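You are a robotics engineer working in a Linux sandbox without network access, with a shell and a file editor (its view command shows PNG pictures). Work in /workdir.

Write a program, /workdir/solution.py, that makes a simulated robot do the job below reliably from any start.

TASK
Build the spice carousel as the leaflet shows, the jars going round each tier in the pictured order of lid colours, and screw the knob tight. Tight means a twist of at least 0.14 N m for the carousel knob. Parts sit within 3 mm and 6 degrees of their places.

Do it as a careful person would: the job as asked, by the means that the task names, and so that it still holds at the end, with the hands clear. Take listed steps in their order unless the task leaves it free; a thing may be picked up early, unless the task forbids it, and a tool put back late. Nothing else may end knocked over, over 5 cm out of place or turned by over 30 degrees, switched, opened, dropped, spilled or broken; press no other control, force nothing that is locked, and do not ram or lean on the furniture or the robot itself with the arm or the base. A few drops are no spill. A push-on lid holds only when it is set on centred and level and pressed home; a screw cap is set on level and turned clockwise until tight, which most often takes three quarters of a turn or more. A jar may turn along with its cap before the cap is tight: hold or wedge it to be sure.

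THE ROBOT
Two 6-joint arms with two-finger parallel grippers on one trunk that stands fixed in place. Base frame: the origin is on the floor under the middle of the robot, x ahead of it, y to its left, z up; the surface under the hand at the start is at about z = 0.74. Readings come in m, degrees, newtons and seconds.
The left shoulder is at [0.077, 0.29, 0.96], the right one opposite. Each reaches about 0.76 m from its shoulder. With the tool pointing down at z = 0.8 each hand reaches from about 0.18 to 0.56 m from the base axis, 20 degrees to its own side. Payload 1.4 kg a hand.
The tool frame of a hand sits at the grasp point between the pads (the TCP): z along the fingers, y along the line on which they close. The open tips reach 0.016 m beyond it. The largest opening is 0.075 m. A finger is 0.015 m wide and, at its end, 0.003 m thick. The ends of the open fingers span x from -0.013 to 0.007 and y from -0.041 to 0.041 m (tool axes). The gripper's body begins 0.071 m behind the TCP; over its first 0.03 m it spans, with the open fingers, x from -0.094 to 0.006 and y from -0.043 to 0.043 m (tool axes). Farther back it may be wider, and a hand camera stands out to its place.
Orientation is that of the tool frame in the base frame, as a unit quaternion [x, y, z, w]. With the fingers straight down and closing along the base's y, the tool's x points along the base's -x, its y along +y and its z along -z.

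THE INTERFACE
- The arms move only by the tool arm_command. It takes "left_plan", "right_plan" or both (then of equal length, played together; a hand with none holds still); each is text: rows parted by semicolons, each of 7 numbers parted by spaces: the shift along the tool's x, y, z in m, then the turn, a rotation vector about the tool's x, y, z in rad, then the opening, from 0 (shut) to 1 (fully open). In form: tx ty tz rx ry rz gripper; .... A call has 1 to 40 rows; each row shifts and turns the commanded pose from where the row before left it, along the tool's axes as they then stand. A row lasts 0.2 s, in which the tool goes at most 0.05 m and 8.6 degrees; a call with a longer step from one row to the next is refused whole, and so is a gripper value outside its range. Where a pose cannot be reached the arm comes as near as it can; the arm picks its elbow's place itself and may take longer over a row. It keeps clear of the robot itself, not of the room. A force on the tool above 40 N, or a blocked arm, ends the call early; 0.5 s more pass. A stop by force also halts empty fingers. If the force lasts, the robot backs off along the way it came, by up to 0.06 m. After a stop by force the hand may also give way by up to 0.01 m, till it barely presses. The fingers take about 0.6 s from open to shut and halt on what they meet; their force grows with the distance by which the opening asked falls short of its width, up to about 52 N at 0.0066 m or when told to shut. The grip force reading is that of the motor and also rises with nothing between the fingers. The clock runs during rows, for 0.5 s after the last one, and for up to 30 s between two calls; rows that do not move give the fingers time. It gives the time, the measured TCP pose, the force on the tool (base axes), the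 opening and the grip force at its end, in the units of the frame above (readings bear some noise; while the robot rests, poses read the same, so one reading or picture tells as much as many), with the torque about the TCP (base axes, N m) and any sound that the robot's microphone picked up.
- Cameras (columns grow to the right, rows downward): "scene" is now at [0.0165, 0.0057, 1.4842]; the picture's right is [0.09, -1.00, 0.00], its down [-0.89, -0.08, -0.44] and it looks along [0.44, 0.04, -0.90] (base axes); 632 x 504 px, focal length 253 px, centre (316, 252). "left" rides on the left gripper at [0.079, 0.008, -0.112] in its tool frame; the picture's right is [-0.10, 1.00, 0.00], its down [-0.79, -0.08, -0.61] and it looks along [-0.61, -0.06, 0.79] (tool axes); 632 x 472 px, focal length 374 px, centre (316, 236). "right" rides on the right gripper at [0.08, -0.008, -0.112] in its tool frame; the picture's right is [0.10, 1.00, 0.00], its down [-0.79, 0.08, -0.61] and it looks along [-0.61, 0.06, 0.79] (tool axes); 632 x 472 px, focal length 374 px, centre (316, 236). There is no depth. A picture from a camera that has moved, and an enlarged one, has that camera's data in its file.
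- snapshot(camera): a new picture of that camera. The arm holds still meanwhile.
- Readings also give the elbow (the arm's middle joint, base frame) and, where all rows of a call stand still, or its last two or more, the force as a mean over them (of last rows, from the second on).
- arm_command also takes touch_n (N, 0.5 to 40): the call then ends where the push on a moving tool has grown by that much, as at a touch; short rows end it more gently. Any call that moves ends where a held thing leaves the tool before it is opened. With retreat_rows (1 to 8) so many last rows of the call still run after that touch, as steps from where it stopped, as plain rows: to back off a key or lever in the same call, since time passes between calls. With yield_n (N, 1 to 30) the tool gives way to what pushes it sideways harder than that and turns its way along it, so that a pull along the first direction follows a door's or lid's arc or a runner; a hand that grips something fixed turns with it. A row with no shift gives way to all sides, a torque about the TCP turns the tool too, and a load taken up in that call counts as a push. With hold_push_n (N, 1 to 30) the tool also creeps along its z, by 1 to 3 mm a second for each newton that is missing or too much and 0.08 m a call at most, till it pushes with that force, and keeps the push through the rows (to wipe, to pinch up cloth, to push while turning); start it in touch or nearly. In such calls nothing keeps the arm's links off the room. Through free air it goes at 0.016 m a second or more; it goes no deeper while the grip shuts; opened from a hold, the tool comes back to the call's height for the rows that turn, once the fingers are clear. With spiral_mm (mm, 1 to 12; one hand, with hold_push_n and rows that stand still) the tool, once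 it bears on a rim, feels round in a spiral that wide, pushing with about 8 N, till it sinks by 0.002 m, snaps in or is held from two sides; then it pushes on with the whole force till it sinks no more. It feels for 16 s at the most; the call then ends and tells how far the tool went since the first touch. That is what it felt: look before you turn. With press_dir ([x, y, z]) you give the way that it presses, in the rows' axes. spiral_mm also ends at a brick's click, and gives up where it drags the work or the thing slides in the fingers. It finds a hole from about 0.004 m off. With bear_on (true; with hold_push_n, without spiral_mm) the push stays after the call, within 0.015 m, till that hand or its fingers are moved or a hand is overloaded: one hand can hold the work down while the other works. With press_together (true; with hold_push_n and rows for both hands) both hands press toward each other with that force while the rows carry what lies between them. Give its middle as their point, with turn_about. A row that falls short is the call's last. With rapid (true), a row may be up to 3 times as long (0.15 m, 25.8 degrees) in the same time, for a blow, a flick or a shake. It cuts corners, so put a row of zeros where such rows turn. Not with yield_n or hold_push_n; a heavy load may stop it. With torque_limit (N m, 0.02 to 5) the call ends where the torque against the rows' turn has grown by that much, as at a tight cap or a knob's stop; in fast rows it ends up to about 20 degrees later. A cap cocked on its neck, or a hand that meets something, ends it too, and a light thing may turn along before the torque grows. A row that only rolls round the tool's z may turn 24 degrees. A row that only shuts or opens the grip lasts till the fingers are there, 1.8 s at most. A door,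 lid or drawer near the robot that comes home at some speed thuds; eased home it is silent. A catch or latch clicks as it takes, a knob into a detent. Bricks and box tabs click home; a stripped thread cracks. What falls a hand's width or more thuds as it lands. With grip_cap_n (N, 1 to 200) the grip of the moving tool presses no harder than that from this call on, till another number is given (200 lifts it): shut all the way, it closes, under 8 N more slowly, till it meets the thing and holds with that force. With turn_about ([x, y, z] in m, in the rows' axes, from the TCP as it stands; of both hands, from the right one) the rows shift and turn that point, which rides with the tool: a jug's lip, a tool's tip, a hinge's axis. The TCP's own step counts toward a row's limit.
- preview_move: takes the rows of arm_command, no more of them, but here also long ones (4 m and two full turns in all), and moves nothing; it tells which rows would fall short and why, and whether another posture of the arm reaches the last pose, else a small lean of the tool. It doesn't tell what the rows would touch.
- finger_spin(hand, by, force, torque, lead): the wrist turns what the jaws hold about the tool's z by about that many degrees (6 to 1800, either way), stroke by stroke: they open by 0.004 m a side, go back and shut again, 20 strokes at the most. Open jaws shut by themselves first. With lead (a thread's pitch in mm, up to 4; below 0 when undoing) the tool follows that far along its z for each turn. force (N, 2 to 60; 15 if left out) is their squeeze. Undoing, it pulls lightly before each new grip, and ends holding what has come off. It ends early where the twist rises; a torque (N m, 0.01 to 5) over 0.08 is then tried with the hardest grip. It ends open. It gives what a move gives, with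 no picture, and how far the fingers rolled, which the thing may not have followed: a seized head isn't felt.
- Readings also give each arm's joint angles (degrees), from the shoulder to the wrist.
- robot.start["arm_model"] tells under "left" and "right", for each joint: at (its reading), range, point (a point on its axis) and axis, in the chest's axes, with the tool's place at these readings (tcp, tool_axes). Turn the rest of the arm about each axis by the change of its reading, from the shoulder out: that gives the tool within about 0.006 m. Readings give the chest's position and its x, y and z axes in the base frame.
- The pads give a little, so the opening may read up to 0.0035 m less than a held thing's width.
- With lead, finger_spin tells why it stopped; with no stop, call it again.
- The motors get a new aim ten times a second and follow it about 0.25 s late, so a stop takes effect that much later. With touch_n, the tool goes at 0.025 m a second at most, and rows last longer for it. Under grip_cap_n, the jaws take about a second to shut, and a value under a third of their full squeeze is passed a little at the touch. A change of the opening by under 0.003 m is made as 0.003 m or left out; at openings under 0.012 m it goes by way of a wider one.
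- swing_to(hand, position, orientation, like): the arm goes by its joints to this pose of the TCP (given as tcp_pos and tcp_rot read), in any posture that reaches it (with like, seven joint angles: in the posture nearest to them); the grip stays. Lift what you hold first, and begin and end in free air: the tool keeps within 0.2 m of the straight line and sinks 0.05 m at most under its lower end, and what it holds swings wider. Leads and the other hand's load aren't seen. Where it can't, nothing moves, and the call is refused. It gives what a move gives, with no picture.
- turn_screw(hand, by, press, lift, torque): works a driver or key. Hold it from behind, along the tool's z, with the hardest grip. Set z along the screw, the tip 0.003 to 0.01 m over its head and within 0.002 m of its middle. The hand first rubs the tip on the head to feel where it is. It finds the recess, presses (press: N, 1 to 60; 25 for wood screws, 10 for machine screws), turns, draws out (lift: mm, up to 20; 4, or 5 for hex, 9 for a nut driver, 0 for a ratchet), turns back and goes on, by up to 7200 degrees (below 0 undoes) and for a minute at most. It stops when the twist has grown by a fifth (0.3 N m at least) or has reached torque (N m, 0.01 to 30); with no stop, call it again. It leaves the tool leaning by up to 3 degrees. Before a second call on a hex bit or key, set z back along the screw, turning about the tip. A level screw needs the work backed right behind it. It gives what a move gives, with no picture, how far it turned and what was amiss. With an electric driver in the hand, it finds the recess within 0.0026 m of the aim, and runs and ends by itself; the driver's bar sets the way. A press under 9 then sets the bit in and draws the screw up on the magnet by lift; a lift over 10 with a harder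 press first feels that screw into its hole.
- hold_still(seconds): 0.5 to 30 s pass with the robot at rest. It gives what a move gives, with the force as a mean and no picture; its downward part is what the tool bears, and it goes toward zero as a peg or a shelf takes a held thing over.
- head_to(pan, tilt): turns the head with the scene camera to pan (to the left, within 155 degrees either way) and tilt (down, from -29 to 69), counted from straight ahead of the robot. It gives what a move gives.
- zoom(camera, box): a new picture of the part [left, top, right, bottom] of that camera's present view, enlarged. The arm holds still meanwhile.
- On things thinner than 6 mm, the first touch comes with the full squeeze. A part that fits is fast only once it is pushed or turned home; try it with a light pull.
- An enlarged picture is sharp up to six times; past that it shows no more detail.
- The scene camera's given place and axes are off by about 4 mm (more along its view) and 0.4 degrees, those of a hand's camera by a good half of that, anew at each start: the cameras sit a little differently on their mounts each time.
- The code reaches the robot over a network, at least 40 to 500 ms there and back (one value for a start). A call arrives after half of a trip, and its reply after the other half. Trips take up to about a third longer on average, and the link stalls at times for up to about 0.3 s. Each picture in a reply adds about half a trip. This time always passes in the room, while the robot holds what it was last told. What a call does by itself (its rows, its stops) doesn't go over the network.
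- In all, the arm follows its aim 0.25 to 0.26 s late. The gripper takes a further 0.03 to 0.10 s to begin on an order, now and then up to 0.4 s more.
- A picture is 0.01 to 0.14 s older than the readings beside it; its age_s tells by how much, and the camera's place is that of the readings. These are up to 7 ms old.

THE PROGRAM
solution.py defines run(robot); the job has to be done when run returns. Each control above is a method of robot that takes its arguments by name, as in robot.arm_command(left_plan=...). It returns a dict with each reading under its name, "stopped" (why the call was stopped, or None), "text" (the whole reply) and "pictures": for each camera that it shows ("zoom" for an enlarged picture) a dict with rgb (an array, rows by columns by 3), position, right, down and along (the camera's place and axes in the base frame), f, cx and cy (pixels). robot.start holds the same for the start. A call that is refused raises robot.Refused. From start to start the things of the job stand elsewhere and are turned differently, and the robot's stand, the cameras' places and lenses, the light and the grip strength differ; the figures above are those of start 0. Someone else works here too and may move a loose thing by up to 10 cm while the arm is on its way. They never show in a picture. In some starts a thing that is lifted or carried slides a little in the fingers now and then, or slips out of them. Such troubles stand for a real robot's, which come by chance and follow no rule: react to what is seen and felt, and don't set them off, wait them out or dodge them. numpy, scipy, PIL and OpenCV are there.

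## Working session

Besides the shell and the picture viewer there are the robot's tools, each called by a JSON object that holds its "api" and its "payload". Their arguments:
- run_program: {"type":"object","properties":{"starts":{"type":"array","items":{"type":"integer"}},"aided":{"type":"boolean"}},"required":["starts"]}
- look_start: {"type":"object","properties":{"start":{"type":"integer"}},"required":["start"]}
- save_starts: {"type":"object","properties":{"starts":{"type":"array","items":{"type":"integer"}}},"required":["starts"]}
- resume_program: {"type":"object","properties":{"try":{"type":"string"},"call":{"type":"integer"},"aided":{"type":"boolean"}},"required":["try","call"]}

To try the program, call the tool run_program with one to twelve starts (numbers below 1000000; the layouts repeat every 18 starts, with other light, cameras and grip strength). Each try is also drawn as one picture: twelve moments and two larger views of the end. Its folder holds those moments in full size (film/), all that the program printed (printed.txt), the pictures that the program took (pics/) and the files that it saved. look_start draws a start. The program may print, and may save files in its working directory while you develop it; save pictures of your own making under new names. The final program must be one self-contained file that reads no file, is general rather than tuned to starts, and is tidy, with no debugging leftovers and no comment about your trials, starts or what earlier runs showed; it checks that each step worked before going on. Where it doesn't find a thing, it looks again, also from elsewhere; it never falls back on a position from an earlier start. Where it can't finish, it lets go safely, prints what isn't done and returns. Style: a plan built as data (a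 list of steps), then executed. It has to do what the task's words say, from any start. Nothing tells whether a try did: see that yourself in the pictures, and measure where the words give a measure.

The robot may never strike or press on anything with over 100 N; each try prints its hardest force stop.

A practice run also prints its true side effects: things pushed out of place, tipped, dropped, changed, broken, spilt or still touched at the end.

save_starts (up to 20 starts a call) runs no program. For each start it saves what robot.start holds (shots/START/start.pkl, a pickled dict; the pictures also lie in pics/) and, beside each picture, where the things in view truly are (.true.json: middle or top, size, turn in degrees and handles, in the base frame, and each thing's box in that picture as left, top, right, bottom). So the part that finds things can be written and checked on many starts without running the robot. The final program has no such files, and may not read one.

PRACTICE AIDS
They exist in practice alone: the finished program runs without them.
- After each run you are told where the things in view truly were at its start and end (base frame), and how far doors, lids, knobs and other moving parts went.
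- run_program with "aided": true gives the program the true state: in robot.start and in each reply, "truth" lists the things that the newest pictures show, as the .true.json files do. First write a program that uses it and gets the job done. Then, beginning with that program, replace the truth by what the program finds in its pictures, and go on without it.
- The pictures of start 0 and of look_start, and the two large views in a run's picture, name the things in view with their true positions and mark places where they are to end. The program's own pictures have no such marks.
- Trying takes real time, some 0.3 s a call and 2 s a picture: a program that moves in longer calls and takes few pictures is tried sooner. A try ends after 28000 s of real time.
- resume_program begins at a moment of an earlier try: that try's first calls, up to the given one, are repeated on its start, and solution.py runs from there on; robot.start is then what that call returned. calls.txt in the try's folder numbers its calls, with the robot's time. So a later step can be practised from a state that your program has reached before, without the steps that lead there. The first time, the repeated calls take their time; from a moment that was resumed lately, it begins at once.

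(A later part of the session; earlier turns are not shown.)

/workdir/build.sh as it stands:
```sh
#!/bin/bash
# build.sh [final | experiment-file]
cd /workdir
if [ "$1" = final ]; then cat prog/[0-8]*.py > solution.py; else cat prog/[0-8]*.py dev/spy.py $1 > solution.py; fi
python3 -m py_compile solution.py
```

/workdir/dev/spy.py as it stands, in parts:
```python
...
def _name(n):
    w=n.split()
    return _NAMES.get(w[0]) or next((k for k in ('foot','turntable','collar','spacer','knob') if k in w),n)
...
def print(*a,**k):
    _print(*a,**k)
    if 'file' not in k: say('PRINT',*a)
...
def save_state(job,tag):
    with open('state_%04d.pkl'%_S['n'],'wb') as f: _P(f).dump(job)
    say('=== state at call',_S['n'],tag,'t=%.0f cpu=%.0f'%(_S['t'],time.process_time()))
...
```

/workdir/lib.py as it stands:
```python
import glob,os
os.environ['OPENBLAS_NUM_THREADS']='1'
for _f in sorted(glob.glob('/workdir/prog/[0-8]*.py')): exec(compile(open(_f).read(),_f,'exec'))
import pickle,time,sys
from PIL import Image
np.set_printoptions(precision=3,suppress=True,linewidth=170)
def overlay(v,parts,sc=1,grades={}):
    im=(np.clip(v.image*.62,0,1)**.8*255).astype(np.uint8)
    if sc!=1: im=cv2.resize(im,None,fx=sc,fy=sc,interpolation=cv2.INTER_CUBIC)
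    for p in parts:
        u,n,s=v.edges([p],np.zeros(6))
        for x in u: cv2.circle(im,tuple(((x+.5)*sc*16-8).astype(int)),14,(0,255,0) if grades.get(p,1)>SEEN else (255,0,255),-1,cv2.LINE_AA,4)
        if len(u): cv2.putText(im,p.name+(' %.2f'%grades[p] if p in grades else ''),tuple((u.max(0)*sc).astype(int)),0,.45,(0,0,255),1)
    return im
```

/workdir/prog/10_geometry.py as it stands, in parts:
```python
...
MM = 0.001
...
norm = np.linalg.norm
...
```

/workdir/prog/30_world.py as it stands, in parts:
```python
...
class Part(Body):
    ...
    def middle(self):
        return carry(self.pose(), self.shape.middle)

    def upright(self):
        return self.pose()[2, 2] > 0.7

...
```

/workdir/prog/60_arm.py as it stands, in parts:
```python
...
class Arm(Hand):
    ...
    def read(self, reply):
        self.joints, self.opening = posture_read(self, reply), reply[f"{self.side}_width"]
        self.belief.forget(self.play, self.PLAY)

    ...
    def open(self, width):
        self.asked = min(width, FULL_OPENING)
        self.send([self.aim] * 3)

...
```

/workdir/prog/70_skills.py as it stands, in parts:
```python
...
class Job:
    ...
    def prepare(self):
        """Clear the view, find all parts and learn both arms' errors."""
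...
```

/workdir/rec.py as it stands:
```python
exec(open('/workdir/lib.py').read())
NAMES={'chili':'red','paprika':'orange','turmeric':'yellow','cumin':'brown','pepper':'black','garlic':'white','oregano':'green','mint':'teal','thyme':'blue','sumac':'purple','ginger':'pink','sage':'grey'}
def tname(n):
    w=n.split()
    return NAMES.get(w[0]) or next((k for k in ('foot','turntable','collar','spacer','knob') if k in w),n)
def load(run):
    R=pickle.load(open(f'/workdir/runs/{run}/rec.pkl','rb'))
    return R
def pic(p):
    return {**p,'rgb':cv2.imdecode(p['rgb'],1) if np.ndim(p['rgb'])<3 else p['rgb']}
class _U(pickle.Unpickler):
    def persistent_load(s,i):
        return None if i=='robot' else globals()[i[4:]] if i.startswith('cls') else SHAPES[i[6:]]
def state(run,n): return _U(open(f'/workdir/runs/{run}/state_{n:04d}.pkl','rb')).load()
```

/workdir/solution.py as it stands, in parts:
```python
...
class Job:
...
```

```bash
            view.calibrate(arm.fingers)
        rough = view.doubt() > 8
        if rough:
            view.align()
        grades = self.world.check(view, widest=2 if rough else 10)
        if seek:
            self.world.search(view)
        return grades

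    def look_from(self, arm, lookout):
        x, y, z, heading, tilt = lookout
        self.give_way(arm)
        tool = pose((x, y * arm.sign, z)) @ tool_turn(heading * arm.sign * DEG, tilt * DEG)
        goal = arm.solve(tool).clip(LOWEST + LIMIT_SLACK, HIGHEST - LIMIT_SLACK)
        if min(Room(self.world, arm, FULL_OPENING).clearance(goal)) > 0.02:
            arm.travel(goal)
            self.look(arm, seek=True)

    def give_way(self, arm=None):
        """Park the arms, all but one."""
        for other in self.arms:
            if other is not arm and abs(other.joints - other.parked).max() > 5 * DEG:
                other.rise()
                other.travel(other.parked)

    def find_all(self):
        """Seek the missing parts: from above, at their goals, and then with each hand's camera."""
        if self.world.missing():
            self.give_way()
            self.survey(self.panorama())
        for part in self.world.missing():
            if part in self.goals:
                self.seen_at(part, self.goals[part])
        for arm in self.arms:
            for lookout in LOOKOUTS[1:]:
                if self.world.missing() and not arm.load:
                    self.look_from(arm, lookout)
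        if self.world.missing():
            raise Trouble("not found: " + ", ".join(part.name for part in self.world.missing()))

    def seen_at(self, part, goal, arm=None):
        """Whether a hand's camera or the scene camera shows a part at a goal; if not, it is missing."""
        part.attach(*goal)
        part.known = True
        seen = arm and self.look(arm).get(part, 0) > SEEN
        if not seen and self.world.check(self.close_up(part.rods().skin())).get(part, 0) < SEEN:
            self.lose(part)
        return part.known

    def lose(self, part):
        part.attach(None, part.pose(), ON_TABLE)
        part.known = False

    def check_load(self, arm):
        part = arm.load
        if arm.opening < part.shape.grip - 6 * MM or self.look(arm).get(part, 1) < LOST:
            raise Trouble(f"the {part.name} part is not in the hand as it should be")

    def home_in(self, arm, target, point, tolerance, helped=False):
        """Look and settle until a point of the tool's frame is where the target pose puts it."""
        for _ in range(7):
            self.check_load(arm) if arm.load else self.look(arm)
            if helped:
                self.world.check(self.close_up(np.vstack([part.rods().skin() for part in (self.world.foot, arm.load)])))
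            miss = carry(arm.pose(), point()) - carry(target(), point())
            if norm(miss * (1, 1, 0.5)) < tolerance:
                return
            arm.settle(target())
            tolerance *= 1.15
        raise Trouble("the hand does not come to its place")

    # ------------------------------------------------------------------------ choosing

    def choose(self, part, give):
        """The best arm and stance to take a part, so that give(arm, held) has a stance to let go of it."""
        offers = []
        for arm in self.arms:
            room = Room(self.world, arm, part.shape.grip + 2 * SPARE, but=[part])
            reach = norm((place_of(part.pose()) - place_of(arm.base))[:2])
            offers += [(cost + reach**2, arm, room, tools) for cost, tools in grips(part)]
        best = Choice(np.inf, None, None)
        for cost, arm, room, tools in sorted(offers, key=lambda offer: offer[0]):
            take = room.stance(tools) if cost < best.cost else NO_STANCE
            if cost + take.cost < best.cost:
                cost += take.cost + give(arm, inverse(take.tool) @ part.pose()).cost
                if cost < best.cost:
                    best = Choice(cost, arm, take)
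        return best if best.arm else None

    def stacked(self):
        return [part for part in self.stack if part.parent is self.world.foot]

    def seat(self):
        """The place on the post where the next part comes to rest."""
        return place_of(self.world.foot.pose()) + (FOOT_TOP + sum(part.shape.height for part in self.stack)) * Z

    def post_top(self):
        return place_of(self.world.foot.pose()) + POST_TOP * Z

    def on_post(self, part, arm, held):
        """The stance in which a hand lets go of a part on the post: as low as the post lets it come."""
        seat, top = self.seat(), self.post_top()
        skin = carry(inverse(held), arm.skin(part.shape.grip))
        over = skin[norm(skin[:, :2], axis=1) < 11 * MM, 2]
        drop = max(0, top[2] + 8 * MM - over.min(initial=1) - seat[2])
        room = Room(self.world, arm, part.shape.grip + 2 * LOOSE, but=[part, self.world.foot, *self.stack[-1:]])
        lifts = np.linspace(0, top[2] + 25 * MM - seat[2] - drop, 4)
        stance = room.stance(holding_tools(held, seat + drop * Z), lifts, len(lifts))
        return stance._replace(cost=stance.cost + 2 * drop)

    def on_table(self, part, arm, held):
        """The stance in which a hand puts a part on a free spot: standing, or else lying handier than before."""
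        room = Room(self.world, arm, part.shape.grip + 2 * LOOSE, but=[part])
        outward = self.spots - place_of(arm.base) * (1, 1, 0) - TABLE * Z
        free = Rods(room.rods).distance(self.spots + 0.01 * Z)
        worth = np.minimum(free, 0.13) - 0.3 * abs(norm(outward, axis=1) - 0.34) - 0.1 * abs(self.spots[:, 1])
        picks = [i for i in np.argsort(-worth) if free[i] > part.shape.radius + 0.025][:12:3]
        if not picks:
            return NO_STANCE
        stance = room.stance(np.vstack([holding_tools(held, self.spots[i]) for i in picks]))
        if stance.tool is None and len(part.shape.bands):
            lying = part.shape.lying()
            ahead = (tool_turn(0, 0) @ held)[0, 2] > 0
            lean = np.arccos(lying[2, 2]) * (1 if ahead else -1)
            headings = np.arange(-70, 71, 10) * DEG + (0 if ahead else np.pi)
            stance = room.stance(np.vstack([holding_tools(held, self.spots[i] + lying[2, 3] * Z,
                                                          headings + np.arctan2(*outward[i, 1::-1]), lean) for i in picks]))
            return stance._replace(cost=stance.cost + 3)
        return stance

    def ring(self, lid):
        """The top turntable, and the place on it for a lid colour."""
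        tier = [part for part in self.stack if part.name == "turntable"][-1]
        lids = [name for action, name in PLAN if action == "load"]
        lids = lids[:6] if lid in lids[:6] else lids[6:]
        if tier not in self.first_ring:
            jars = np.array([place_of(self.part(name).pose()) for name in lids])
            ways = [norm(jars - carry(tier.pose(), np.roll(RINGS, -k, 0)), axis=1).sum() for k in range(6)]
            self.first_ring[tier] = np.argmin(ways)
        return tier, RINGS[(self.first_ring[tier] + lids.index(lid)) % 6] + RING_FLOOR * Z

    def part(self, name):
        """The part of that name, not yet built in, which is nearest to the foot."""
        loose = [part for part in self.world.parts if part.name == name and not isinstance(part.parent, Part)]
        return min(loose, key=lambda part: norm(place_of(part.pose()) - self.seat()))

    # ------------------------------------------------------------------------ handling

    def fetch(self, part, give):
        """Get a part into a hand that has a stance to give it, by way of the table if need be."""
        for _ in range(6):
            if part.parent:
                arm, stance = part.parent, give(part.parent, part.local())
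                if stance.tool is not None:
                    return arm, stance
                self.put_down(arm)
            choice = self.choose(part, give) or self.choose(part, lambda arm, held: self.on_table(part, arm, held))
            if not choice:
                break
            self.take(part, choice.arm, choice.stance)
        raise Trouble(f"no grip brings the {part.name} part to its place")

    def take(self, part, arm, stance):
        planned = part.pose()

        def target():
            shift = inverse(planned) @ part.pose()
            if not part.known or norm(place_of(shift)) > 8 * MM or norm(turn_of(shift)) > 10 * DEG:
                raise Trouble(f"the {part.name} part has been moved")
            return part.pose() @ inverse(planned) @ stance.tool

        self.give_way(arm)
        arm.asked = part.shape.grip + 2 * SPARE
        arm.travel(arm.posture(raised(target(), stance.lift)))
        part.loosen(spread((2, 2, 0), (0, 0, 0 if part.upright() else 3)))
        self.look(arm)
        self.survey(self.close_up(place_of(planned) + 0.16 * circle(4)))
        room = Room(self.world, arm, arm.asked, but=[part])
        way = arm.posture(raised(target(), np.linspace(0, stance.lift, 4)))
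        if self.world.missing() or min(min(room.clearance(joints, at_table=True)) for joints in way) < -MM:
            raise Trouble(f"things around the {part.name} part have been moved")
        arm.way_out = target()[2, 3] + stance.lift
        arm.glide(raised(target(), MM))
        self.home_in(arm, target, lambda: PAD[None], 2.2 * MM)
        arm.shut(GRIP_FORCE)
        if not -5 * MM < arm.opening - part.shape.grip < 2 * MM:
            arm.open(part.shape.grip + 2 * SPARE)
            raise Trouble(f"the fingers did not close on the {part.name} part")
        held = inverse(arm.pose()) @ part.pose()
        on_axis = place_of(held) + held[:3, 2] * ((PAD - place_of(held)) @ held[:3, 2])
        part.attach(arm, pose(-on_axis[1] * Y) @ held, IN_HAND)
        arm.load = part
        arm.rise()
        self.check_load(arm)

    def bring(self, arm, stance, place, gap, tolerance, helped=False):
        """Carry the load to a gap above place(); returns the tool's pose as a function of that height."""
        part, axis = arm.load, (stance.tool @ arm.load.local())[:3, 2]
        heading = heading_of(stance.tool)
        lean = np.arctan2(axis[:2] @ (np.cos(heading), np.sin(heading)), axis[2])
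        top = place_of(stance.tool @ part.local())[2] + stance.lift - place()[2]

        def over(height):
            return holding_tools(part.local(), place() + height * Z, heading, lean)

        arm.travel(arm.posture(over(top)))
        self.check_load(arm)
        arm.way_out = over(top)[2, 3]
        arm.glide(over(gap + 2 * MM))
        self.home_in(arm, lambda: over(gap), lambda: place_of(part.local())[None], tolerance, helped)
        return over

    def let_go(self, arm, goal):
        """Open, rise, and look whether the part is now at its goal: a parent, a pose on it and its doubt."""
        part, arm.load = arm.load, None
        part.attach(*goal)
        arm.open(part.shape.grip + 2 * LOOSE)
        if part.parent:
            self.jolt()
        arm.rise()
        if not self.seen_at(part, goal, arm):
            raise Trouble(f"the {part.name} part is not seen in its place")

    def jolt(self):
        """A touch may have shifted the foot and turned the turntables."""
        self.world.foot.loosen(spread((1.5, 1.5, 0), 0))
        for part in self.stack:
            part.loosen(spread(0, (0, 0, 2)))

    def put_down(self, arm):
        part = arm.load
        stance = self.on_table(part, arm, part.local())
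        if stance.tool is None:
            raise Trouble(f"there is no room to put the {part.name} part down")
        spot = place_of(stance.tool @ part.local())
        over = self.bring(arm, stance, lambda: spot, 6 * MM, 4 * MM)
        arm.settle(over(-MM), free=False)
        frame = part.pose()
        if part.upright():
            rest = pose(turn=np.arctan2(frame[1, 0], frame[0, 0]) * Z)
        else:
            rest = pose(turn=np.arctan2(frame[1, 2], frame[0, 2]) * Z) @ part.shape.lying()
        place = (place_of(frame) - place_of(rest)) * (1, 1, 0) + TABLE * Z
        self.let_go(arm, (None, pose(place) @ rest, spread((3, 3, 0.1), (0.02, 0.02, 6))))

    def recover(self):
        """Back off from the parts, and find out whether a hand has lost what it held."""
        self.jolt()
        for arm in self.arms:
            if arm.load:
                arm.shut(GRIP_FORCE)
                if arm.opening < min(arm.load.shape.grip - 6 * MM, 15 * MM):
                    self.lose(arm.load)
                    arm.load = None
            arm.rise()

    # ------------------------------------------------------------------------ the steps

    def do(self, action, name):
        """Carry out one step of the plan, in several attempts if need be."""
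        part = None
        for attempt in range(ATTEMPTS):
            self.world.unrest = 0.3 * attempt
            try:
                if attempt:
                    self.recover()
                self.find_all()
                if not part or not (part.parent or name in LIDS):
                    part = self.part(name)
                if attempt % 3 == 2 and part.parent in self.arms:
                    self.put_down(part.parent)
                if action == "screw" or not isinstance(part.parent, Part):
                    getattr(self, action)(part)
                if action != "load":
                    self.stack.append(part)
                return
            except Trouble as trouble:
                print(f"{action} {name}: {trouble}")
        raise Trouble(f"{ATTEMPTS} attempts failed")

    def thread(self, part):
        """Slide a part down the post."""
        arm, stance = self.fetch(part, lambda arm, held: self.on_post(part, arm, held))
        depth = place_of(stance.tool @ part.local())[2] - self.post_top()[2]
        seat = self.seat() - place_of(self.world.foot.pose())

        def goal():
            turn = turn_of(inverse(self.world.foot.pose()) @ part.pose()) * Z
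            return self.world.foot, pose(seat, turn), spread((0.4, 0.4, 0.5), (0.3, 0.3, 5))

        over = self.bring(arm, stance, self.post_top, 4 * MM, 1.3 * MM, helped=True)
        self.goals[part] = goal()
        arm.settle(over(-10 * MM), rows=24, free=False)
        if place_of(part.pose())[2] - self.post_top()[2] > -5 * MM:
            raise Trouble(f"the {part.name} did not go onto the post")
        arm.glide(over(depth), pace=0.006, free=False)
        self.let_go(arm, goal())

    def load(self, jar):
        """Set a jar in its ring."""
        tier, spot = self.ring(jar.name)
        rim = RING_TOP - RING_FLOOR

        def ring():
            return carry(tier.pose(), spot[None])[0]

        def in_ring(arm, held):
            return Room(self.world, arm, jar.shape.grip + 2 * LOOSE, but=[jar]).stance(holding_tools(held, ring()))

        arm, stance = self.fetch(jar, in_ring)
        self.goals[jar] = tier, pose(spot), spread((1, 1, 0.3), 0.2)
        over = self.bring(arm, stance, ring, rim + 5 * MM, 1.5 * MM)
        arm.settle(over(-MM), free=False)
        if place_of(jar.pose())[2] - ring()[2] > rim / 2:
            raise Trouble(f"the {jar.name} jar did not go into its ring")
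        self.let_go(arm, self.goals[jar])
E
cat > prog/80_run.py <<'E'


def run(robot):
    job = Job(robot)
    job.prepare()
    for action, name in PLAN:
        job.do(action, name)
E
python3 - <<'E'
def sub(p,a,b):
    s=open(p).read();assert s.count(a)==1,(p,a,s.count(a));open(p,'w').write(s.replace(a,b))
p='/workdir/prog/70_skills.py'
sub(p,'''    def stacked(self):
        return [part for part in self.stack if part.parent is self.world.foot]

''','')
p='/workdir/dev/spy.py'
sub(p,'''def _after_take_in(job,grades,view,*a,**k):
''','''def _after_take_in(world,grades,view,*a,**k):
    job=_S['job'];grades=grades or {}
''')
sub(p,'''_wrap(Job,'take_in',_after_take_in)
''','''_wrap(World,'check',_after_take_in)
def _before_search(w,v): _S['miss']=w.missing()
def _after_search(w,r,v):
    if _S['miss']:
        say('#%d search found'%_S['n'],[(p.name,(place_of(p.pose())[:2]/MM).round().tolist(),'' if p.upright() else 'lying') for p in _S['miss'] if p.known],'missing',[p.name for p in w.missing()])
        cv2.imwrite('ov_%04ds.jpg'%_S['n'],_overlay(v,w.known(),{})[...,::-1],[1,80])
_wrap(World,'search',_after_search,_before_search)
_wrap(Job,'prepare',before=lambda job:_S.update(job=job))
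_print=print
def print(*a,**k):
    _print(*a,**k)
    if 'file' not in k: say('PRINT',*a)
''')
s=open(p).read()
a=s.index("    if c.arm: say('   choice'");b=s.index("_wrap(Job,'choose'")
s=s[:a]+'''    say('   choice',part.name,c and '%s cost %.2f tilt %.0f head %.0f lift %.0f'%(c.arm.side,c.cost,np.arcsin(-c.stance.tool[2,0])/DEG,heading_of(c.stance.tool)/DEG,c.stance.lift/MM))
'''+s[b:]
s=s.replace("_S['n']=int(path[-8:-4]);return u.load()","_S['n']=int(path[-8:-4]);_S['job']=u.load();return _S['job']")
s=s.replace('''for _n in ('thread','load','screw'):
    if hasattr(Job,_n): _wrap(Job,_n,before=lambda job,name,_n=_n:save_state(job,(_n,name)))
''','''_wrap(Job,'do',before=lambda job,*a:save_state(job,a))
''')
s=s.replace("{**r,'text':'','pictures'","{**r,'pictures'")
open(p,'w').write(s)
E
cat > t17.py <<'E'
exec(open('rec.py').read())
import json
class FakeRobot: pass
def make(k,seed=0):
    r=FakeRobot();r.start=pickle.load(open(f'shots/{k}/start.pkl','rb'));job=Job(r);w=job.world;w.random=np.random.default_rng(seed)
    T={}
    for c in('scene','left','right'):
        for t in json.load(open(f'shots/{k}/pics/000_{c}.true.json'))['things']: T[t['name'],tuple(t['centre'])]=t
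    for t in T.values():
        p=[p for p in w.missing() if p.name==tname(t['name'])][0];f=pose(t['centre'][:2]+[TABLE],(t['yaw']+30)*DEG*Z)
        p.attach(None,pose(place_of(f),w.random.uniform(0,7)*Z)@p.shape.lying() if p.name=='knob' else f,ON_TABLE);p.known=True
    f=place_of(w.foot.pose());w.leaflet=[LEAFLET.moved(pose(f+[.2,0,0]))]
    for p in w.missing():
        while not p.known:
            f=pose((w.random.uniform(.19,.55),w.random.uniform(-.3,.3),TABLE),w.random.uniform(0,7)*Z)
            if w.is_free(p,f,.035): p.attach(None,f@p.shape.lying() if p.name=='knob' else f,ON_TABLE);p.known=True
    for a in job.arms:
        a.joints=a.parked
        if seed: w.belief.mean[a.offsets]=w.random.normal(0,a.OFFSETS*.7);w.belief.mean[a.stand.slots[:2]]=w.random.normal(0,.005,2)
    places = np.array([place_of(part.pose()) for part in w.parts])
    job.spots = grid(np.arange(0.26, places[:, 0].max(), 0.03), np.arange(places[:, 1].min(), places[:, 1].max(), 0.03), (TABLE,))
    return job
LOG=[]
def go(a,goal):
    t=time.time();path=Room(a.world,a,max(a.opening,a.asked),a.load).path(goal);a.joints=goal
    if time.time()-t>3: LOG.append('path %.0fs'%(time.time()-t))
Arm.travel=go
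Arm.follow=lambda a,path,*x,**k:setattr(a,'joints',path[-1])
Arm.settle=lambda a,tool,*x,**k:setattr(a,'joints',a.posture(tool))
def _open(a,w): a.asked=a.opening=w
Arm.open=_open
def _shut(a,f): a.asked=0;a.opening=S['part'].shape.grip
Arm.shut=_shut
Job.look=lambda j,a,seek=False:{p:1 for p in j.world.parts}
Job.close_up=lambda *a:None
Job.survey=lambda *a:{}
World.check=lambda *a:{}
S={};_c=Job.choose
def ch(j,p,g):
    t=time.time();c=_c(j,p,g);S['part']=p
    if not c or c.cost>float(os.environ.get('TH',1.8)) or time.time()-t>8 or p.name=='knob': LOG.append(('%s %.1f t%.0f h%.0f l%.0f'%(c.arm.side[0],c.cost,np.arcsin(-c.stance.tool[2,0])/DEG,heading_of(c.stance.tool)/DEG,c.stance.lift/MM) if c else 'NONE')+' %.0fs'%(time.time()-t))
    return c
Job.choose=ch
_p=Job.put_down
def pd(j,a):
    p=a.load;_p(j,a);LOG.append('put %s %s'%('standing' if p.upright() else 'lying',place_of(p.pose())[:2].round(2)))
Job.put_down=pd
if not hasattr(Job,'screw'):
    def screw(j,p):
        arm,st=j.fetch(p,lambda a,h:j.on_post(p,a,h) if h[2,2]<-.8 else NO_STANCE);arm.load=None;p.attach(j.world.foot,pose(j.seat()-place_of(j.world.foot.pose())),ON_TABLE)
    Job.screw=screw
if __name__=='__main__':
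  for k in map(int,sys.argv[2:]):
    job=make(k,int(sys.argv[1]));t=time.time();print(k,place_of(job.world.foot.pose())[:2],flush=True)
    for action,name in PLAN:
        LOG.clear();was=place_of(job.part(name).pose())[:2]
        try: job.do(action,name)
        except Trouble as e: print('  FAILED',name,e,was,LOG[:4]);break
        if LOG: print('  ',name,was,*LOG,sep=' | ',flush=True)
    print('   %.0fs'%(time.time()-t))
E
(timeout 560 python3 t17.py 1 0 1 2 3 > /tmp/a.txt 2>&1 & timeout 560 python3 t17.py 1 6 9 11 7 > /tmp/b.txt 2>&1; wait); cat /tmp/a.txt /tmp/b.txt
```

```text
0 [ 0.38 -0.02]
   | knob | [0.558 0.151] | NONE 0s | l 4.9 t5 h37 l60 0s | put lying [0.41 0.4 ] | NONE 0s | l 2.4 t-25 h-55 l90 1s | put standing [0.41 0.4 ] | l 0.2 t25 h20 l90 0s
   24s
1 [ 0.348 -0.007]
screw knob: no grip brings the knob part to its place
screw knob: no grip brings the knob part to its place
screw knob: no grip brings the knob part to its place
screw knob: no grip brings the knob part to its place
screw knob: no grip brings the knob part to its place
screw knob: no grip brings the knob part to its place
screw knob: no grip brings the knob part to its place
screw knob: no grip brings the knob part to its place
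  FAILED knob 8 attempts failed [0.222 0.168] ['NONE 0s', 'NONE 0s', 'NONE 0s', 'NONE 0s']
   13s
2 [ 0.514 -0.059]
   | white | [0.458 0.203] | l 2.2 t40 h-19 l90 0s
   | black | [ 0.661 -0.165] | r 1.9 t40 h2 l90 0s
load orange: no grip brings the orange part to its place
load orange: no grip brings the orange part to its place
load orange: no grip brings the orange part to its place
load orange: no grip brings the orange part to its place
load orange: no grip brings the orange part to its place
load orange: no grip brings the orange part to its place
load orange: no grip brings the orange part to its place
load orange: no grip brings the orange part to its place
  FAILED orange 8 attempts failed [ 0.644 -0.039] ['NONE 0s', 'NONE 0s', 'NONE 0s', 'NONE 0s']
   4s
3 [ 0.416 -0.057]
   | knob | [0.36  0.247] | NONE 0s | l 0.3 t-30 h58 l90 1s | put standing [0.41 0.21] | l 0.2 t25 h-10 l90 0s
   | blue | [ 0.556 -0.085] | r 2.2 t15 h27 l30 1s
   23s
6 [0.38 0.03]
thread collar: no grip brings the collar part to its place
thread collar: no grip brings the collar part to its place
thread collar: no grip brings the collar part to its place
thread collar: no grip brings the collar part to its place
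thread collar: no grip brings the collar part to its place
thread collar: no grip brings the collar part to its place
thread collar: no grip brings the collar part to its place
thread collar: no grip brings the collar part to its place
  FAILED collar 8 attempts failed [ 0.195 -0.265] ['NONE 0s', 'NONE 0s', 'NONE 0s', 'NONE 0s']
   19s
9 [ 0.377 -0.076]
thread collar: no grip brings the collar part to its place
thread collar: no grip brings the collar part to its place
thread collar: no grip brings the collar part to its place
thread collar: no grip brings the collar part to its place
thread collar: no grip brings the collar part to its place
thread collar: no grip brings the collar part to its place
thread collar: no grip brings the collar part to its place
thread collar: no grip brings the collar part to its place
  FAILED collar 8 attempts failed [0.184 0.061] ['NONE 1s', 'NONE 1s', 'NONE 1s', 'NONE 1s']
   30s
11 [0.382 0.049]
   | red | [0.588 0.223] | l 2.0 t20 h-1 l90 1s
   | spacer | [0.193 0.094] | r 2.3 t-15 h-6 l90 1s | put standing [ 0.32 -0.25]
   | collar | [0.22  0.144] | r 2.0 t20 h87 l90 1s
   | knob | [ 0.558 -0.118] | NONE 0s | r 4.5 t5 h-10 l90 0s | put lying [ 0.38 -0.43] | NONE 0s | r 0.4 t-30 h48 l90 1s | put standing [ 0.41 -0.37] | r 0.2 t25 h-10 l90 0s
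   24s
7 [0.48 0.03]
   | brown | [ 0.607 -0.051] | r 2.4 t35 h21 l90 0s
screw knob: no grip brings the knob part to its place
screw knob: no grip brings the knob part to its place
screw knob: no grip brings the knob part to its place
screw knob: no grip brings the knob part to its place
screw knob: no grip brings the knob part to its place
screw knob: no grip brings the knob part to its place
screw knob: no grip brings the knob part to its place
screw knob: no grip brings the knob part to its place
  FAILED knob 8 attempts failed [0.222 0.168] ['NONE 0s', 'NONE 0s', 'NONE 0s', 'NONE 0s']
   10s
```

```bash
cd /workdir && cat > dev/x4.py <<'E'
def experiment(robot):
    job = Job(robot)
    job.prepare()
    save_state(job,'end')
    for t in robot.start.get('truth',[]):
        c=[p for p in job.world.parts if p.name==_name(t['name'])]
        d=min(norm(p.middle()[0,:2]-t['centre'][:2]) for p in c)
        if d>.005: print('OFF',t['name'],round(d/MM))
    print('lying',[p.name for p in job.world.parts if not p.upright()])
E
./build.sh dev/x4.py
```

```text
(no output)
```

{"api": "run_program", "payload": {"starts": [1,2,6,9,11,12], "aided": true}}

```text
start 1: the program ran to its end; ended at 67 s after 28 calls; force stops 0; side effects: none; picture: runs/015_start1/film.png
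truly, at the start (base frame, m): carousel foot middle [0.348, -0.007, 0.834], turned -93.0 degrees; jar turntable middle [0.468, 0.434, 0.76], turned -74.0 degrees; brass collar middle [0.268, 0.201, 0.746], turned -71.0 degrees; jar turntable middle [0.394, -0.387, 0.76], turned -69.0 degrees; brass collar middle [0.266, 0.13, 0.746], turned -100.0 degrees; spacer tube middle [0.358, 0.169, 0.765], turned 48.0 degrees; chili jar middle [0.195, 0.03, 0.774], turned -75.0 degrees; paprika jar middle [0.487, -0.053, 0.774], turned 133.0 degrees; turmeric jar middle [0.518, 0.111, 0.774], turned 148.0 degrees; cumin jar middle [0.392, -0.128, 0.774], turned 96.0 degrees; pepper jar middle [0.211, -0.061, 0.774], turned -158.0 degrees; garlic jar middle [0.223, 0.271, 0.774], turned 21.0 degrees; oregano jar middle [0.296, -0.146, 0.774], turned -93.0 degrees; mint jar middle [0.367, 0.252, 0.774], turned -8.0 degrees; thyme jar middle [0.301, -0.225, 0.774], turned -7.0 degrees; sumac jar middle [0.296, 0.413, 0.774], turned -140.0 degrees
truly, at the end (base frame, m): carousel foot middle [0.348, -0.007, 0.834], turned -93.0 degrees; jar turntable middle [0.468, 0.434, 0.76], turned -74.0 degrees; brass collar middle [0.268, 0.201, 0.746], turned -71.0 degrees; jar turntable middle [0.394, -0.387, 0.76], turned -69.0 degrees; brass collar middle [0.266, 0.13, 0.746], turned -100.0 degrees; spacer tube middle [0.358, 0.169, 0.765], turned 48.0 degrees; chili jar middle [0.195, 0.03, 0.774], turned -75.0 degrees; paprika jar middle [0.487, -0.053, 0.774], turned 133.0 degrees; turmeric jar middle [0.518, 0.111, 0.774], turned 148.0 degrees; cumin jar middle [0.392, -0.128, 0.774], turned 96.0 degrees; pepper jar middle [0.211, -0.061, 0.774], turned -158.0 degrees;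 garlic jar middle [0.223, 0.271, 0.774], turned 21.0 degrees; oregano jar middle [0.296, -0.146, 0.774], turned -93.0 degrees; mint jar middle [0.367, 0.252, 0.774], turned -8.0 degrees; thyme jar middle [0.301, -0.225, 0.774], turned -7.0 degrees; sumac jar middle [0.296, 0.413, 0.774], turned -140.0 degrees
solution.py:757: RuntimeWarning: invalid value encountered in sqrt
  scores = scores * np.array([slid(alike, (height - shape.height / 2) * way) for way in ways]) ** 0.5
lying ['knob']
calls 28 t 66.7 cpu 13

start 2: the program ran to its end; ended at 71 s after 28 calls; force stops 0; side effects: none; picture: runs/015_start2/film.png
truly, at the start (base frame, m): carousel foot middle [0.514, -0.059, 0.834], turned -92.0 degrees; jar turntable middle [0.651, 0.358, 0.76], turned -13.0 degrees; brass collar middle [0.406, -0.31, 0.746], turned 32.0 degrees; jar turntable middle [0.632, -0.516, 0.76], turned 55.0 degrees; brass collar middle [0.383, -0.078, 0.746], turned 76.0 degrees; spacer tube middle [0.523, -0.185, 0.765], turned -114.0 degrees; chili jar middle [0.692, 0.194, 0.774], turned 152.0 degrees; paprika jar middle [0.644, -0.039, 0.774], turned 26.0 degrees; turmeric jar middle [0.337, 0.09, 0.774], turned 30.0 degrees; cumin jar middle [0.536, -0.25, 0.774], turned 160.0 degrees; pepper jar middle [0.661, -0.165, 0.774], turned -48.0 degrees; garlic jar middle [0.458, 0.203, 0.774], turned -99.0 degrees; oregano jar middle [0.494, -0.332, 0.774], turned -105.0 degrees; mint jar middle [0.612, 0.096, 0.774], turned -49.0 degrees; thyme jar middle [0.415, -0.435, 0.774], turned 50.0 degrees; sumac jar middle [0.445, 0.091, 0.774], turned -126.0 degrees
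truly, at the end (base frame, m): carousel foot middle [0.514, -0.059, 0.834], turned -92.0 degrees; jar turntable middle [0.651, 0.358, 0.76], turned -13.0 degrees; brass collar middle [0.406, -0.31, 0.746], turned 32.0 degrees; brass collar middle [0.383, -0.078, 0.746], turned 76.0 degrees; chili jar middle [0.692, 0.194, 0.774], turned 152.0 degrees; turmeric jar middle [0.337, 0.09, 0.774], turned 30.0 degrees; garlic jar middle [0.458, 0.203, 0.774], turned -99.0 degrees; oregano jar middle [0.494, -0.332, 0.774], turned -105.0 degrees; mint jar middle [0.612, 0.096, 0.774], turned -49.0 degrees; thyme jar middle [0.415, -0.435, 0.774], turned 50.0 degrees; sumac jar middle [0.445, 0.091, 0.774], turned -126.0 degrees; ginger jar middle [0.531, 0.077, 0.774], turned 52.0 degrees
lying ['knob']
calls 28 t 70.3 cpu 11

start 6: the program ran to its end; ended at 60 s after 28 calls; force stops 0; side effects: none; picture: runs/015_start6/film.png
truly, at the start (base frame, m): carousel foot middle [0.38, 0.03, 0.834], turned -90.0 degrees; jar turntable middle [0.493, 0.411, 0.76], turned 178.0 degrees; brass collar middle [0.432, 0.229, 0.746], turned 176.0 degrees; jar turntable middle [0.422, -0.379, 0.76], turned -153.0 degrees; brass collar middle [0.195, -0.265, 0.746], turned -38.0 degrees; spacer tube middle [0.337, -0.095, 0.765], turned 137.0 degrees; chili jar middle [0.361, 0.247, 0.774], turned -80.0 degrees; paprika jar middle [0.249, 0.016, 0.774], turned 40.0 degrees; turmeric jar middle [0.324, 0.43, 0.774], turned -117.0 degrees; cumin jar middle [0.295, -0.182, 0.774], turned -162.0 degrees; pepper jar middle [0.245, -0.067, 0.774], turned 94.0 degrees; garlic jar middle [0.359, 0.324, 0.774], turned 130.0 degrees; oregano jar middle [0.194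, -0.172, 0.774], turned 115.0 degrees; mint jar middle [0.459, 0.161, 0.774], turned -174.0 degrees; thyme jar middle [0.516, 0.011, 0.774], turned -159.0 degrees; sumac jar middle [0.189, 0.228, 0.774], turned 157.0 degrees
truly, at the end (base frame, m): carousel foot middle [0.38, 0.03, 0.834], turned -90.0 degrees; jar turntable middle [0.493, 0.411, 0.76], turned 178.0 degrees; brass collar middle [0.432, 0.229, 0.746], turned 176.0 degrees; jar turntable middle [0.422, -0.379, 0.76], turned -153.0 degrees; brass collar middle [0.195, -0.265, 0.746], turned -38.0 degrees; spacer tube middle [0.337, -0.095, 0.765], turned 137.0 degrees; chili jar middle [0.361, 0.247, 0.774], turned -80.0 degrees; paprika jar middle [0.249, 0.016, 0.774], turned 40.0 degrees; turmeric jar middle [0.324, 0.43, 0.774], turned -117.0 degrees; cumin jar middle [0.295, -0.182, 0.774], turned -162.0 degrees; pepper jar middle [0.245, -0.067, 0.774], turned 94.0 degrees; garlic jar middle [0.359, 0.324, 0.774], turned 130.0 degrees; oregano jar middle [0.194, -0.172, 0.774], turned 115.0 degrees; mint jar middle [0.459, 0.161, 0.774], turned -174.0 degrees; thyme jar middle [0.516, 0.011, 0.774], turned -159.0 degrees; sumac jar middle [0.189, 0.228, 0.774], turned 157.0 degrees
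solution.py:757: RuntimeWarning: invalid value encountered in sqrt
  scores = scores * np.array([slid(alike, (height - shape.height / 2) * way) for way in ways]) ** 0.5
lying ['knob']
calls 28 t 59.5 cpu 12

start 9: the program ran to its end; ended at 83 s after 41 calls; force stops 0; side effects: none; picture: runs/015_start9/film.png
truly, at the start (base frame, m): carousel foot middle [0.377, -0.076, 0.834], turned -90.0 degrees; jar turntable middle [0.379, 0.358, 0.76], turned -83.0 degrees; brass collar middle [0.184, 0.061, 0.746], turned 37.0 degrees; jar turntable middle [0.383, -0.432, 0.76], turned 4.0 degrees; brass collar middle [0.323, -0.189, 0.746], turned -97.0 degrees; spacer tube middle [0.488, 0.038, 0.765], turned 76.0 degrees; chili jar middle [0.331, 0.127, 0.774], turned 5.0 degrees; paprika jar middle [0.249, -0.192, 0.774], turned 71.0 degrees; turmeric jar middle [0.346, 0.054, 0.774], turned -66.0 degrees; cumin jar middle [0.532, -0.229, 0.774], turned 19.0 degrees; pepper jar middle [0.298, -0.276, 0.774], turned 42.0 degrees; garlic jar middle [0.518, -0.089, 0.774], turned -158.0 degrees; oregano jar middle [0.229, -0.422, 0.774], turned -140.0 degrees; mint jar middle [0.204, -0.014, 0.774], turned -141.0 degrees; thyme jar middle [0.385, -0.234, 0.774], turned 174.0 degrees; sumac jar middle [0.261, 0.134, 0.774], turned 86.0 degrees
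truly, at the end (base frame, m): carousel foot middle [0.377, -0.076, 0.834], turned -90.0 degrees; jar turntable middle [0.379, 0.358, 0.76], turned -83.0 degrees; brass collar middle [0.184, 0.061, 0.746], turned 37.0 degrees; jar turntable middle [0.383, -0.432, 0.76], turned 4.0 degrees; brass collar middle [0.323, -0.189, 0.746], turned -97.0 degrees; spacer tube middle [0.488, 0.038, 0.765], turned 76.0 degrees; chili jar middle [0.331, 0.127, 0.774], turned 5.0 degrees; paprika jar middle [0.249, -0.192, 0.774], turned 71.0 degrees; turmeric jar middle [0.346, 0.054, 0.774], turned -66.0 degrees; cumin jar middle [0.532, -0.229, 0.774], turned 19.0 degrees; pepper jar middle [0.298, -0.276, 0.774], turned 42.0 degrees; garlic jar middle [0.518, -0.089, 0.774], turned -158.0 degrees; oregano jar middle [0.229, -0.422, 0.774], turned -140.0 degrees; mint jar middle [0.204, -0.014, 0.774], turned -141.0 degrees; thyme jar middle [0.385, -0.234, 0.774], turned 174.0 degrees; sumac jar middle [0.261, 0.134, 0.774], turned 86.0 degrees
solution.py:757: RuntimeWarning: invalid value encountered in sqrt
  scores = scores * np.array([slid(alike, (height - shape.height / 2) * way) for way in ways]) ** 0.5
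lying ['knob']
calls 41 t 82.8 cpu 15

start 11: the program ran to its end; ended at 72 s after 38 calls; force stops 0; side effects: none; picture: runs/015_start11/film.png
truly, at the start (base frame, m): carousel foot middle [0.382, 0.049, 0.834], turned -96.0 degrees; jar turntable middle [0.332, 0.496, 0.76], turned 22.0 degrees; brass collar middle [0.22, 0.144, 0.746], turned -33.0 degrees; jar turntable middle [0.358, -0.428, 0.76], turned -84.0 degrees; brass collar middle [0.359, 0.178, 0.746], turned 58.0 degrees; spacer tube middle [0.193, 0.094, 0.765], turned -66.0 degrees; chili jar middle [0.588, 0.223, 0.774], turned -171.0 degrees; paprika jar middle [0.502, 0.131, 0.774], turned 176.0 degrees; turmeric jar middle [0.339, 0.254, 0.774], turned -159.0 degrees; cumin jar middle [0.352, -0.226, 0.774], turned -2.0 degrees; pepper jar middle [0.442, -0.246, 0.774], turned 123.0 degrees; garlic jar middle [0.486, 0.232, 0.774], turned 125.0 degrees; oregano jar middle [0.442, -0.156, 0.774], turned 87.0 degrees; mint jar middle [0.364, -0.125, 0.774], turned 178.0 degrees; thyme jar middle [0.28, -0.085, 0.774], turned 157.0 degrees; sumac jar middle [0.284, 0.189, 0.774], turned -77.0 degrees
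truly, at the end (base frame, m): carousel foot middle [0.382, 0.049, 0.834], turned -96.0 degrees; jar turntable middle [0.332, 0.496, 0.76], turned 22.0 degrees; brass collar middle [0.22, 0.144, 0.746], turned -33.0 degrees; jar turntable middle [0.358, -0.428, 0.76], turned -84.0 degrees; brass collar middle [0.359, 0.178, 0.746], turned 58.0 degrees; spacer tube middle [0.193, 0.094, 0.765], turned -66.0 degrees; chili jar middle [0.588, 0.223, 0.774], turned -171.0 degrees; paprika jar middle [0.502, 0.131, 0.774], turned 176.0 degrees; turmeric jar middle [0.339, 0.254, 0.774], turned -159.0 degrees; cumin jar middle [0.352, -0.226, 0.774], turned -2.0 degrees; pepper jar middle [0.442, -0.246, 0.774], turned 123.0 degrees; garlic jar middle [0.486, 0.232, 0.774], turned 125.0 degrees; oregano jar middle [0.442, -0.156, 0.774], turned 87.0 degrees; mint jar middle [0.364, -0.125, 0.774], turned 178.0 degrees; thyme jar middle [0.28, -0.085, 0.774], turned 157.0 degrees; sumac jar middle [0.284, 0.189, 0.774], turned -77.0 degrees
solution.py:757: RuntimeWarning: invalid value encountered in sqrt
  scores = scores * np.array([slid(alike, (height - shape.height / 2) * way) for way in ways]) ** 0.5
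OFF carousel foot 6
OFF jar turntable 6
OFF brass collar 6
OFF jar turntable 6
OFF brass collar 6
OFF spacer tube 6
OFF chili jar 6
OFF paprika jar 6
OFF turmeric jar 5
OFF cumin jar 7
OFF pepper jar 6
OFF garlic jar 6
OFF oregano jar 6
OFF mint jar 6
OFF thyme jar 6
OFF sumac jar 6
lying ['knob']
calls 38 t 70.5 cpu 14

start 12: the program ran to its end; ended at 15 s after 14 calls; force stops 0; side effects: none; picture: runs/015_start12/film.png
truly, at the start (base frame, m): carousel foot middle [0.426, 0.05, 0.834], turned -96.0 degrees; jar turntable middle [0.427, 0.426, 0.76], turned -76.0 degrees; brass collar middle [0.499, 0.249, 0.746], turned -95.0 degrees; jar turntable middle [0.581, -0.389, 0.76], turned 51.0 degrees; brass collar middle [0.332, -0.106, 0.746], turned 65.0 degrees; spacer tube middle [0.235, -0.131, 0.765], turned -158.0 degrees; chili jar middle [0.281, 0.17, 0.774], turned -47.0 degrees; paprika jar middle [0.564, 0.026, 0.774], turned 145.0 degrees; turmeric jar middle [0.287, 0.015, 0.774], turned 65.0 degrees; cumin jar middle [0.354, -0.324, 0.774], turned 69.0 degrees; pepper jar middle [0.389, -0.1, 0.774], turned 7.0 degrees; garlic jar middle [0.433, 0.204, 0.774], turned 42.0 degrees; oregano jar middle [0.339, -0.219, 0.774], turned -135.0 degrees; mint jar middle [0.554, 0.169, 0.774], turned 75.0 degrees; thyme jar middle [0.454, -0.078, 0.774], turned -160.0 degrees; sumac jar middle [0.44, 0.272, 0.774], turned -169.0 degrees
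truly, at the end (base frame, m): carousel foot middle [0.426, 0.05, 0.834], turned -96.0 degrees; jar turntable middle [0.427, 0.426, 0.76], turned -76.0 degrees; brass collar middle [0.499, 0.249, 0.746], turned -95.0 degrees; jar turntable middle [0.581, -0.389, 0.76], turned 51.0 degrees; brass collar middle [0.332, -0.106, 0.746], turned 65.0 degrees; spacer tube middle [0.235, -0.131, 0.765], turned -158.0 degrees; chili jar middle [0.281, 0.17, 0.774], turned -47.0 degrees; paprika jar middle [0.564, 0.026, 0.774], turned 145.0 degrees; turmeric jar middle [0.287, 0.015, 0.774], turned 65.0 degrees; cumin jar middle [0.354, -0.324, 0.774], turned 69.0 degrees; pepper jar middle [0.389, -0.1, 0.774], turned 7.0 degrees; garlic jar middle [0.433, 0.204, 0.774], turned 42.0 degrees; oregano jar middle [0.339, -0.219, 0.774], turned -135.0 degrees; mint jar middle [0.554, 0.169, 0.774], turned 75.0 degrees; thyme jar middle [0.454, -0.078, 0.774], turned -160.0 degrees; sumac jar middle [0.44, 0.272, 0.774], turned -169.0 degrees
<run_path>.Trouble: the leaflet was not found
calls 14 t 13.4 cpu 1
```

```bash
cd /workdir && grep -h "search found" runs/015_start9/dev.txt runs/015_start11/dev.txt | cut -c1-900; python3 - <<'E'
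exec(open('/workdir/rec.py').read())
ims=[]
for k in (12,11):
    R=load(f'015_start{k}');T=[pic(r[3]['pictures']['zoom'])['rgb'] for r in R if r[1]=='zoom'][:8]
    ims.append(np.vstack([np.hstack(T[:4]),np.hstack(T[4:])])[:,500:2000])
Image.fromarray(np.vstack([ims[0][:800],ims[1][:800]])).save('/tmp/m.jpg',quality=88)
E
```

```text
#14 search found [('foot', [378.0, -75.0], ''), ('collar', [323.0, -188.0], ''), ('turntable', [379.0, 359.0], ''), ('white', [519.0, -88.0], ''), ('black', [298.0, -275.0], ''), ('brown', [533.0, -229.0], ''), ('yellow', [346.0, 54.0], ''), ('orange', [249.0, -190.0], ''), ('red', [331.0, 128.0], ''), ('spacer', [489.0, 39.0], ''), ('turntable', [383.0, -432.0], ''), ('knob', [186.0, -306.0], 'lying'), ('grey', [554.0, -335.0], ''), ('pink', [479.0, 132.0], ''), ('purple', [261.0, 135.0], ''), ('blue', [385.0, -233.0], ''), ('teal', [204.0, -13.0], ''), ('green', [229.0, -421.0], '')] missing ['collar']
#17 search found [] missing ['collar']
#20 search found [] missing ['collar']
#25 search found [] missing ['collar']
#28 search found [] missing ['collar']
#38 search found [] missing ['collar']
#41 search found [('collar', [184.0, 60.0], '')] missing []
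#14 search found [('foot', [382.0, 54.0], ''), ('collar', [360.0, 183.0], ''), ('turntable', [333.0, 500.0], ''), ('white', [486.0, 237.0], ''), ('black', [442.0, -241.0], ''), ('brown', [352.0, -221.0], ''), ('yellow', [339.0, 258.0], ''), ('orange', [503.0, 136.0], ''), ('red', [588.0, 228.0], ''), ('spacer', [193.0, 99.0], ''), ('turntable', [359.0, -424.0], ''), ('collar', [220.0, 149.0], ''), ('knob', [240.0, 110.0], 'lying'), ('grey', [508.0, -138.0], ''), ('pink', [516.0, -50.0], ''), ('purple', [284.0, 194.0], ''), ('blue', [280.0, -80.0], ''), ('teal', [365.0, -121.0], ''), ('green', [443.0, -152.0], '')] missing []
#17 search found [] missing ['turntable']
#20 search found [] missing ['turntable']
#25 search found [] missing ['turntable']
#28 search found [] missing ['turntable']
#38 search found [('turntable', [332.0, 502.0], '')] missing []
```

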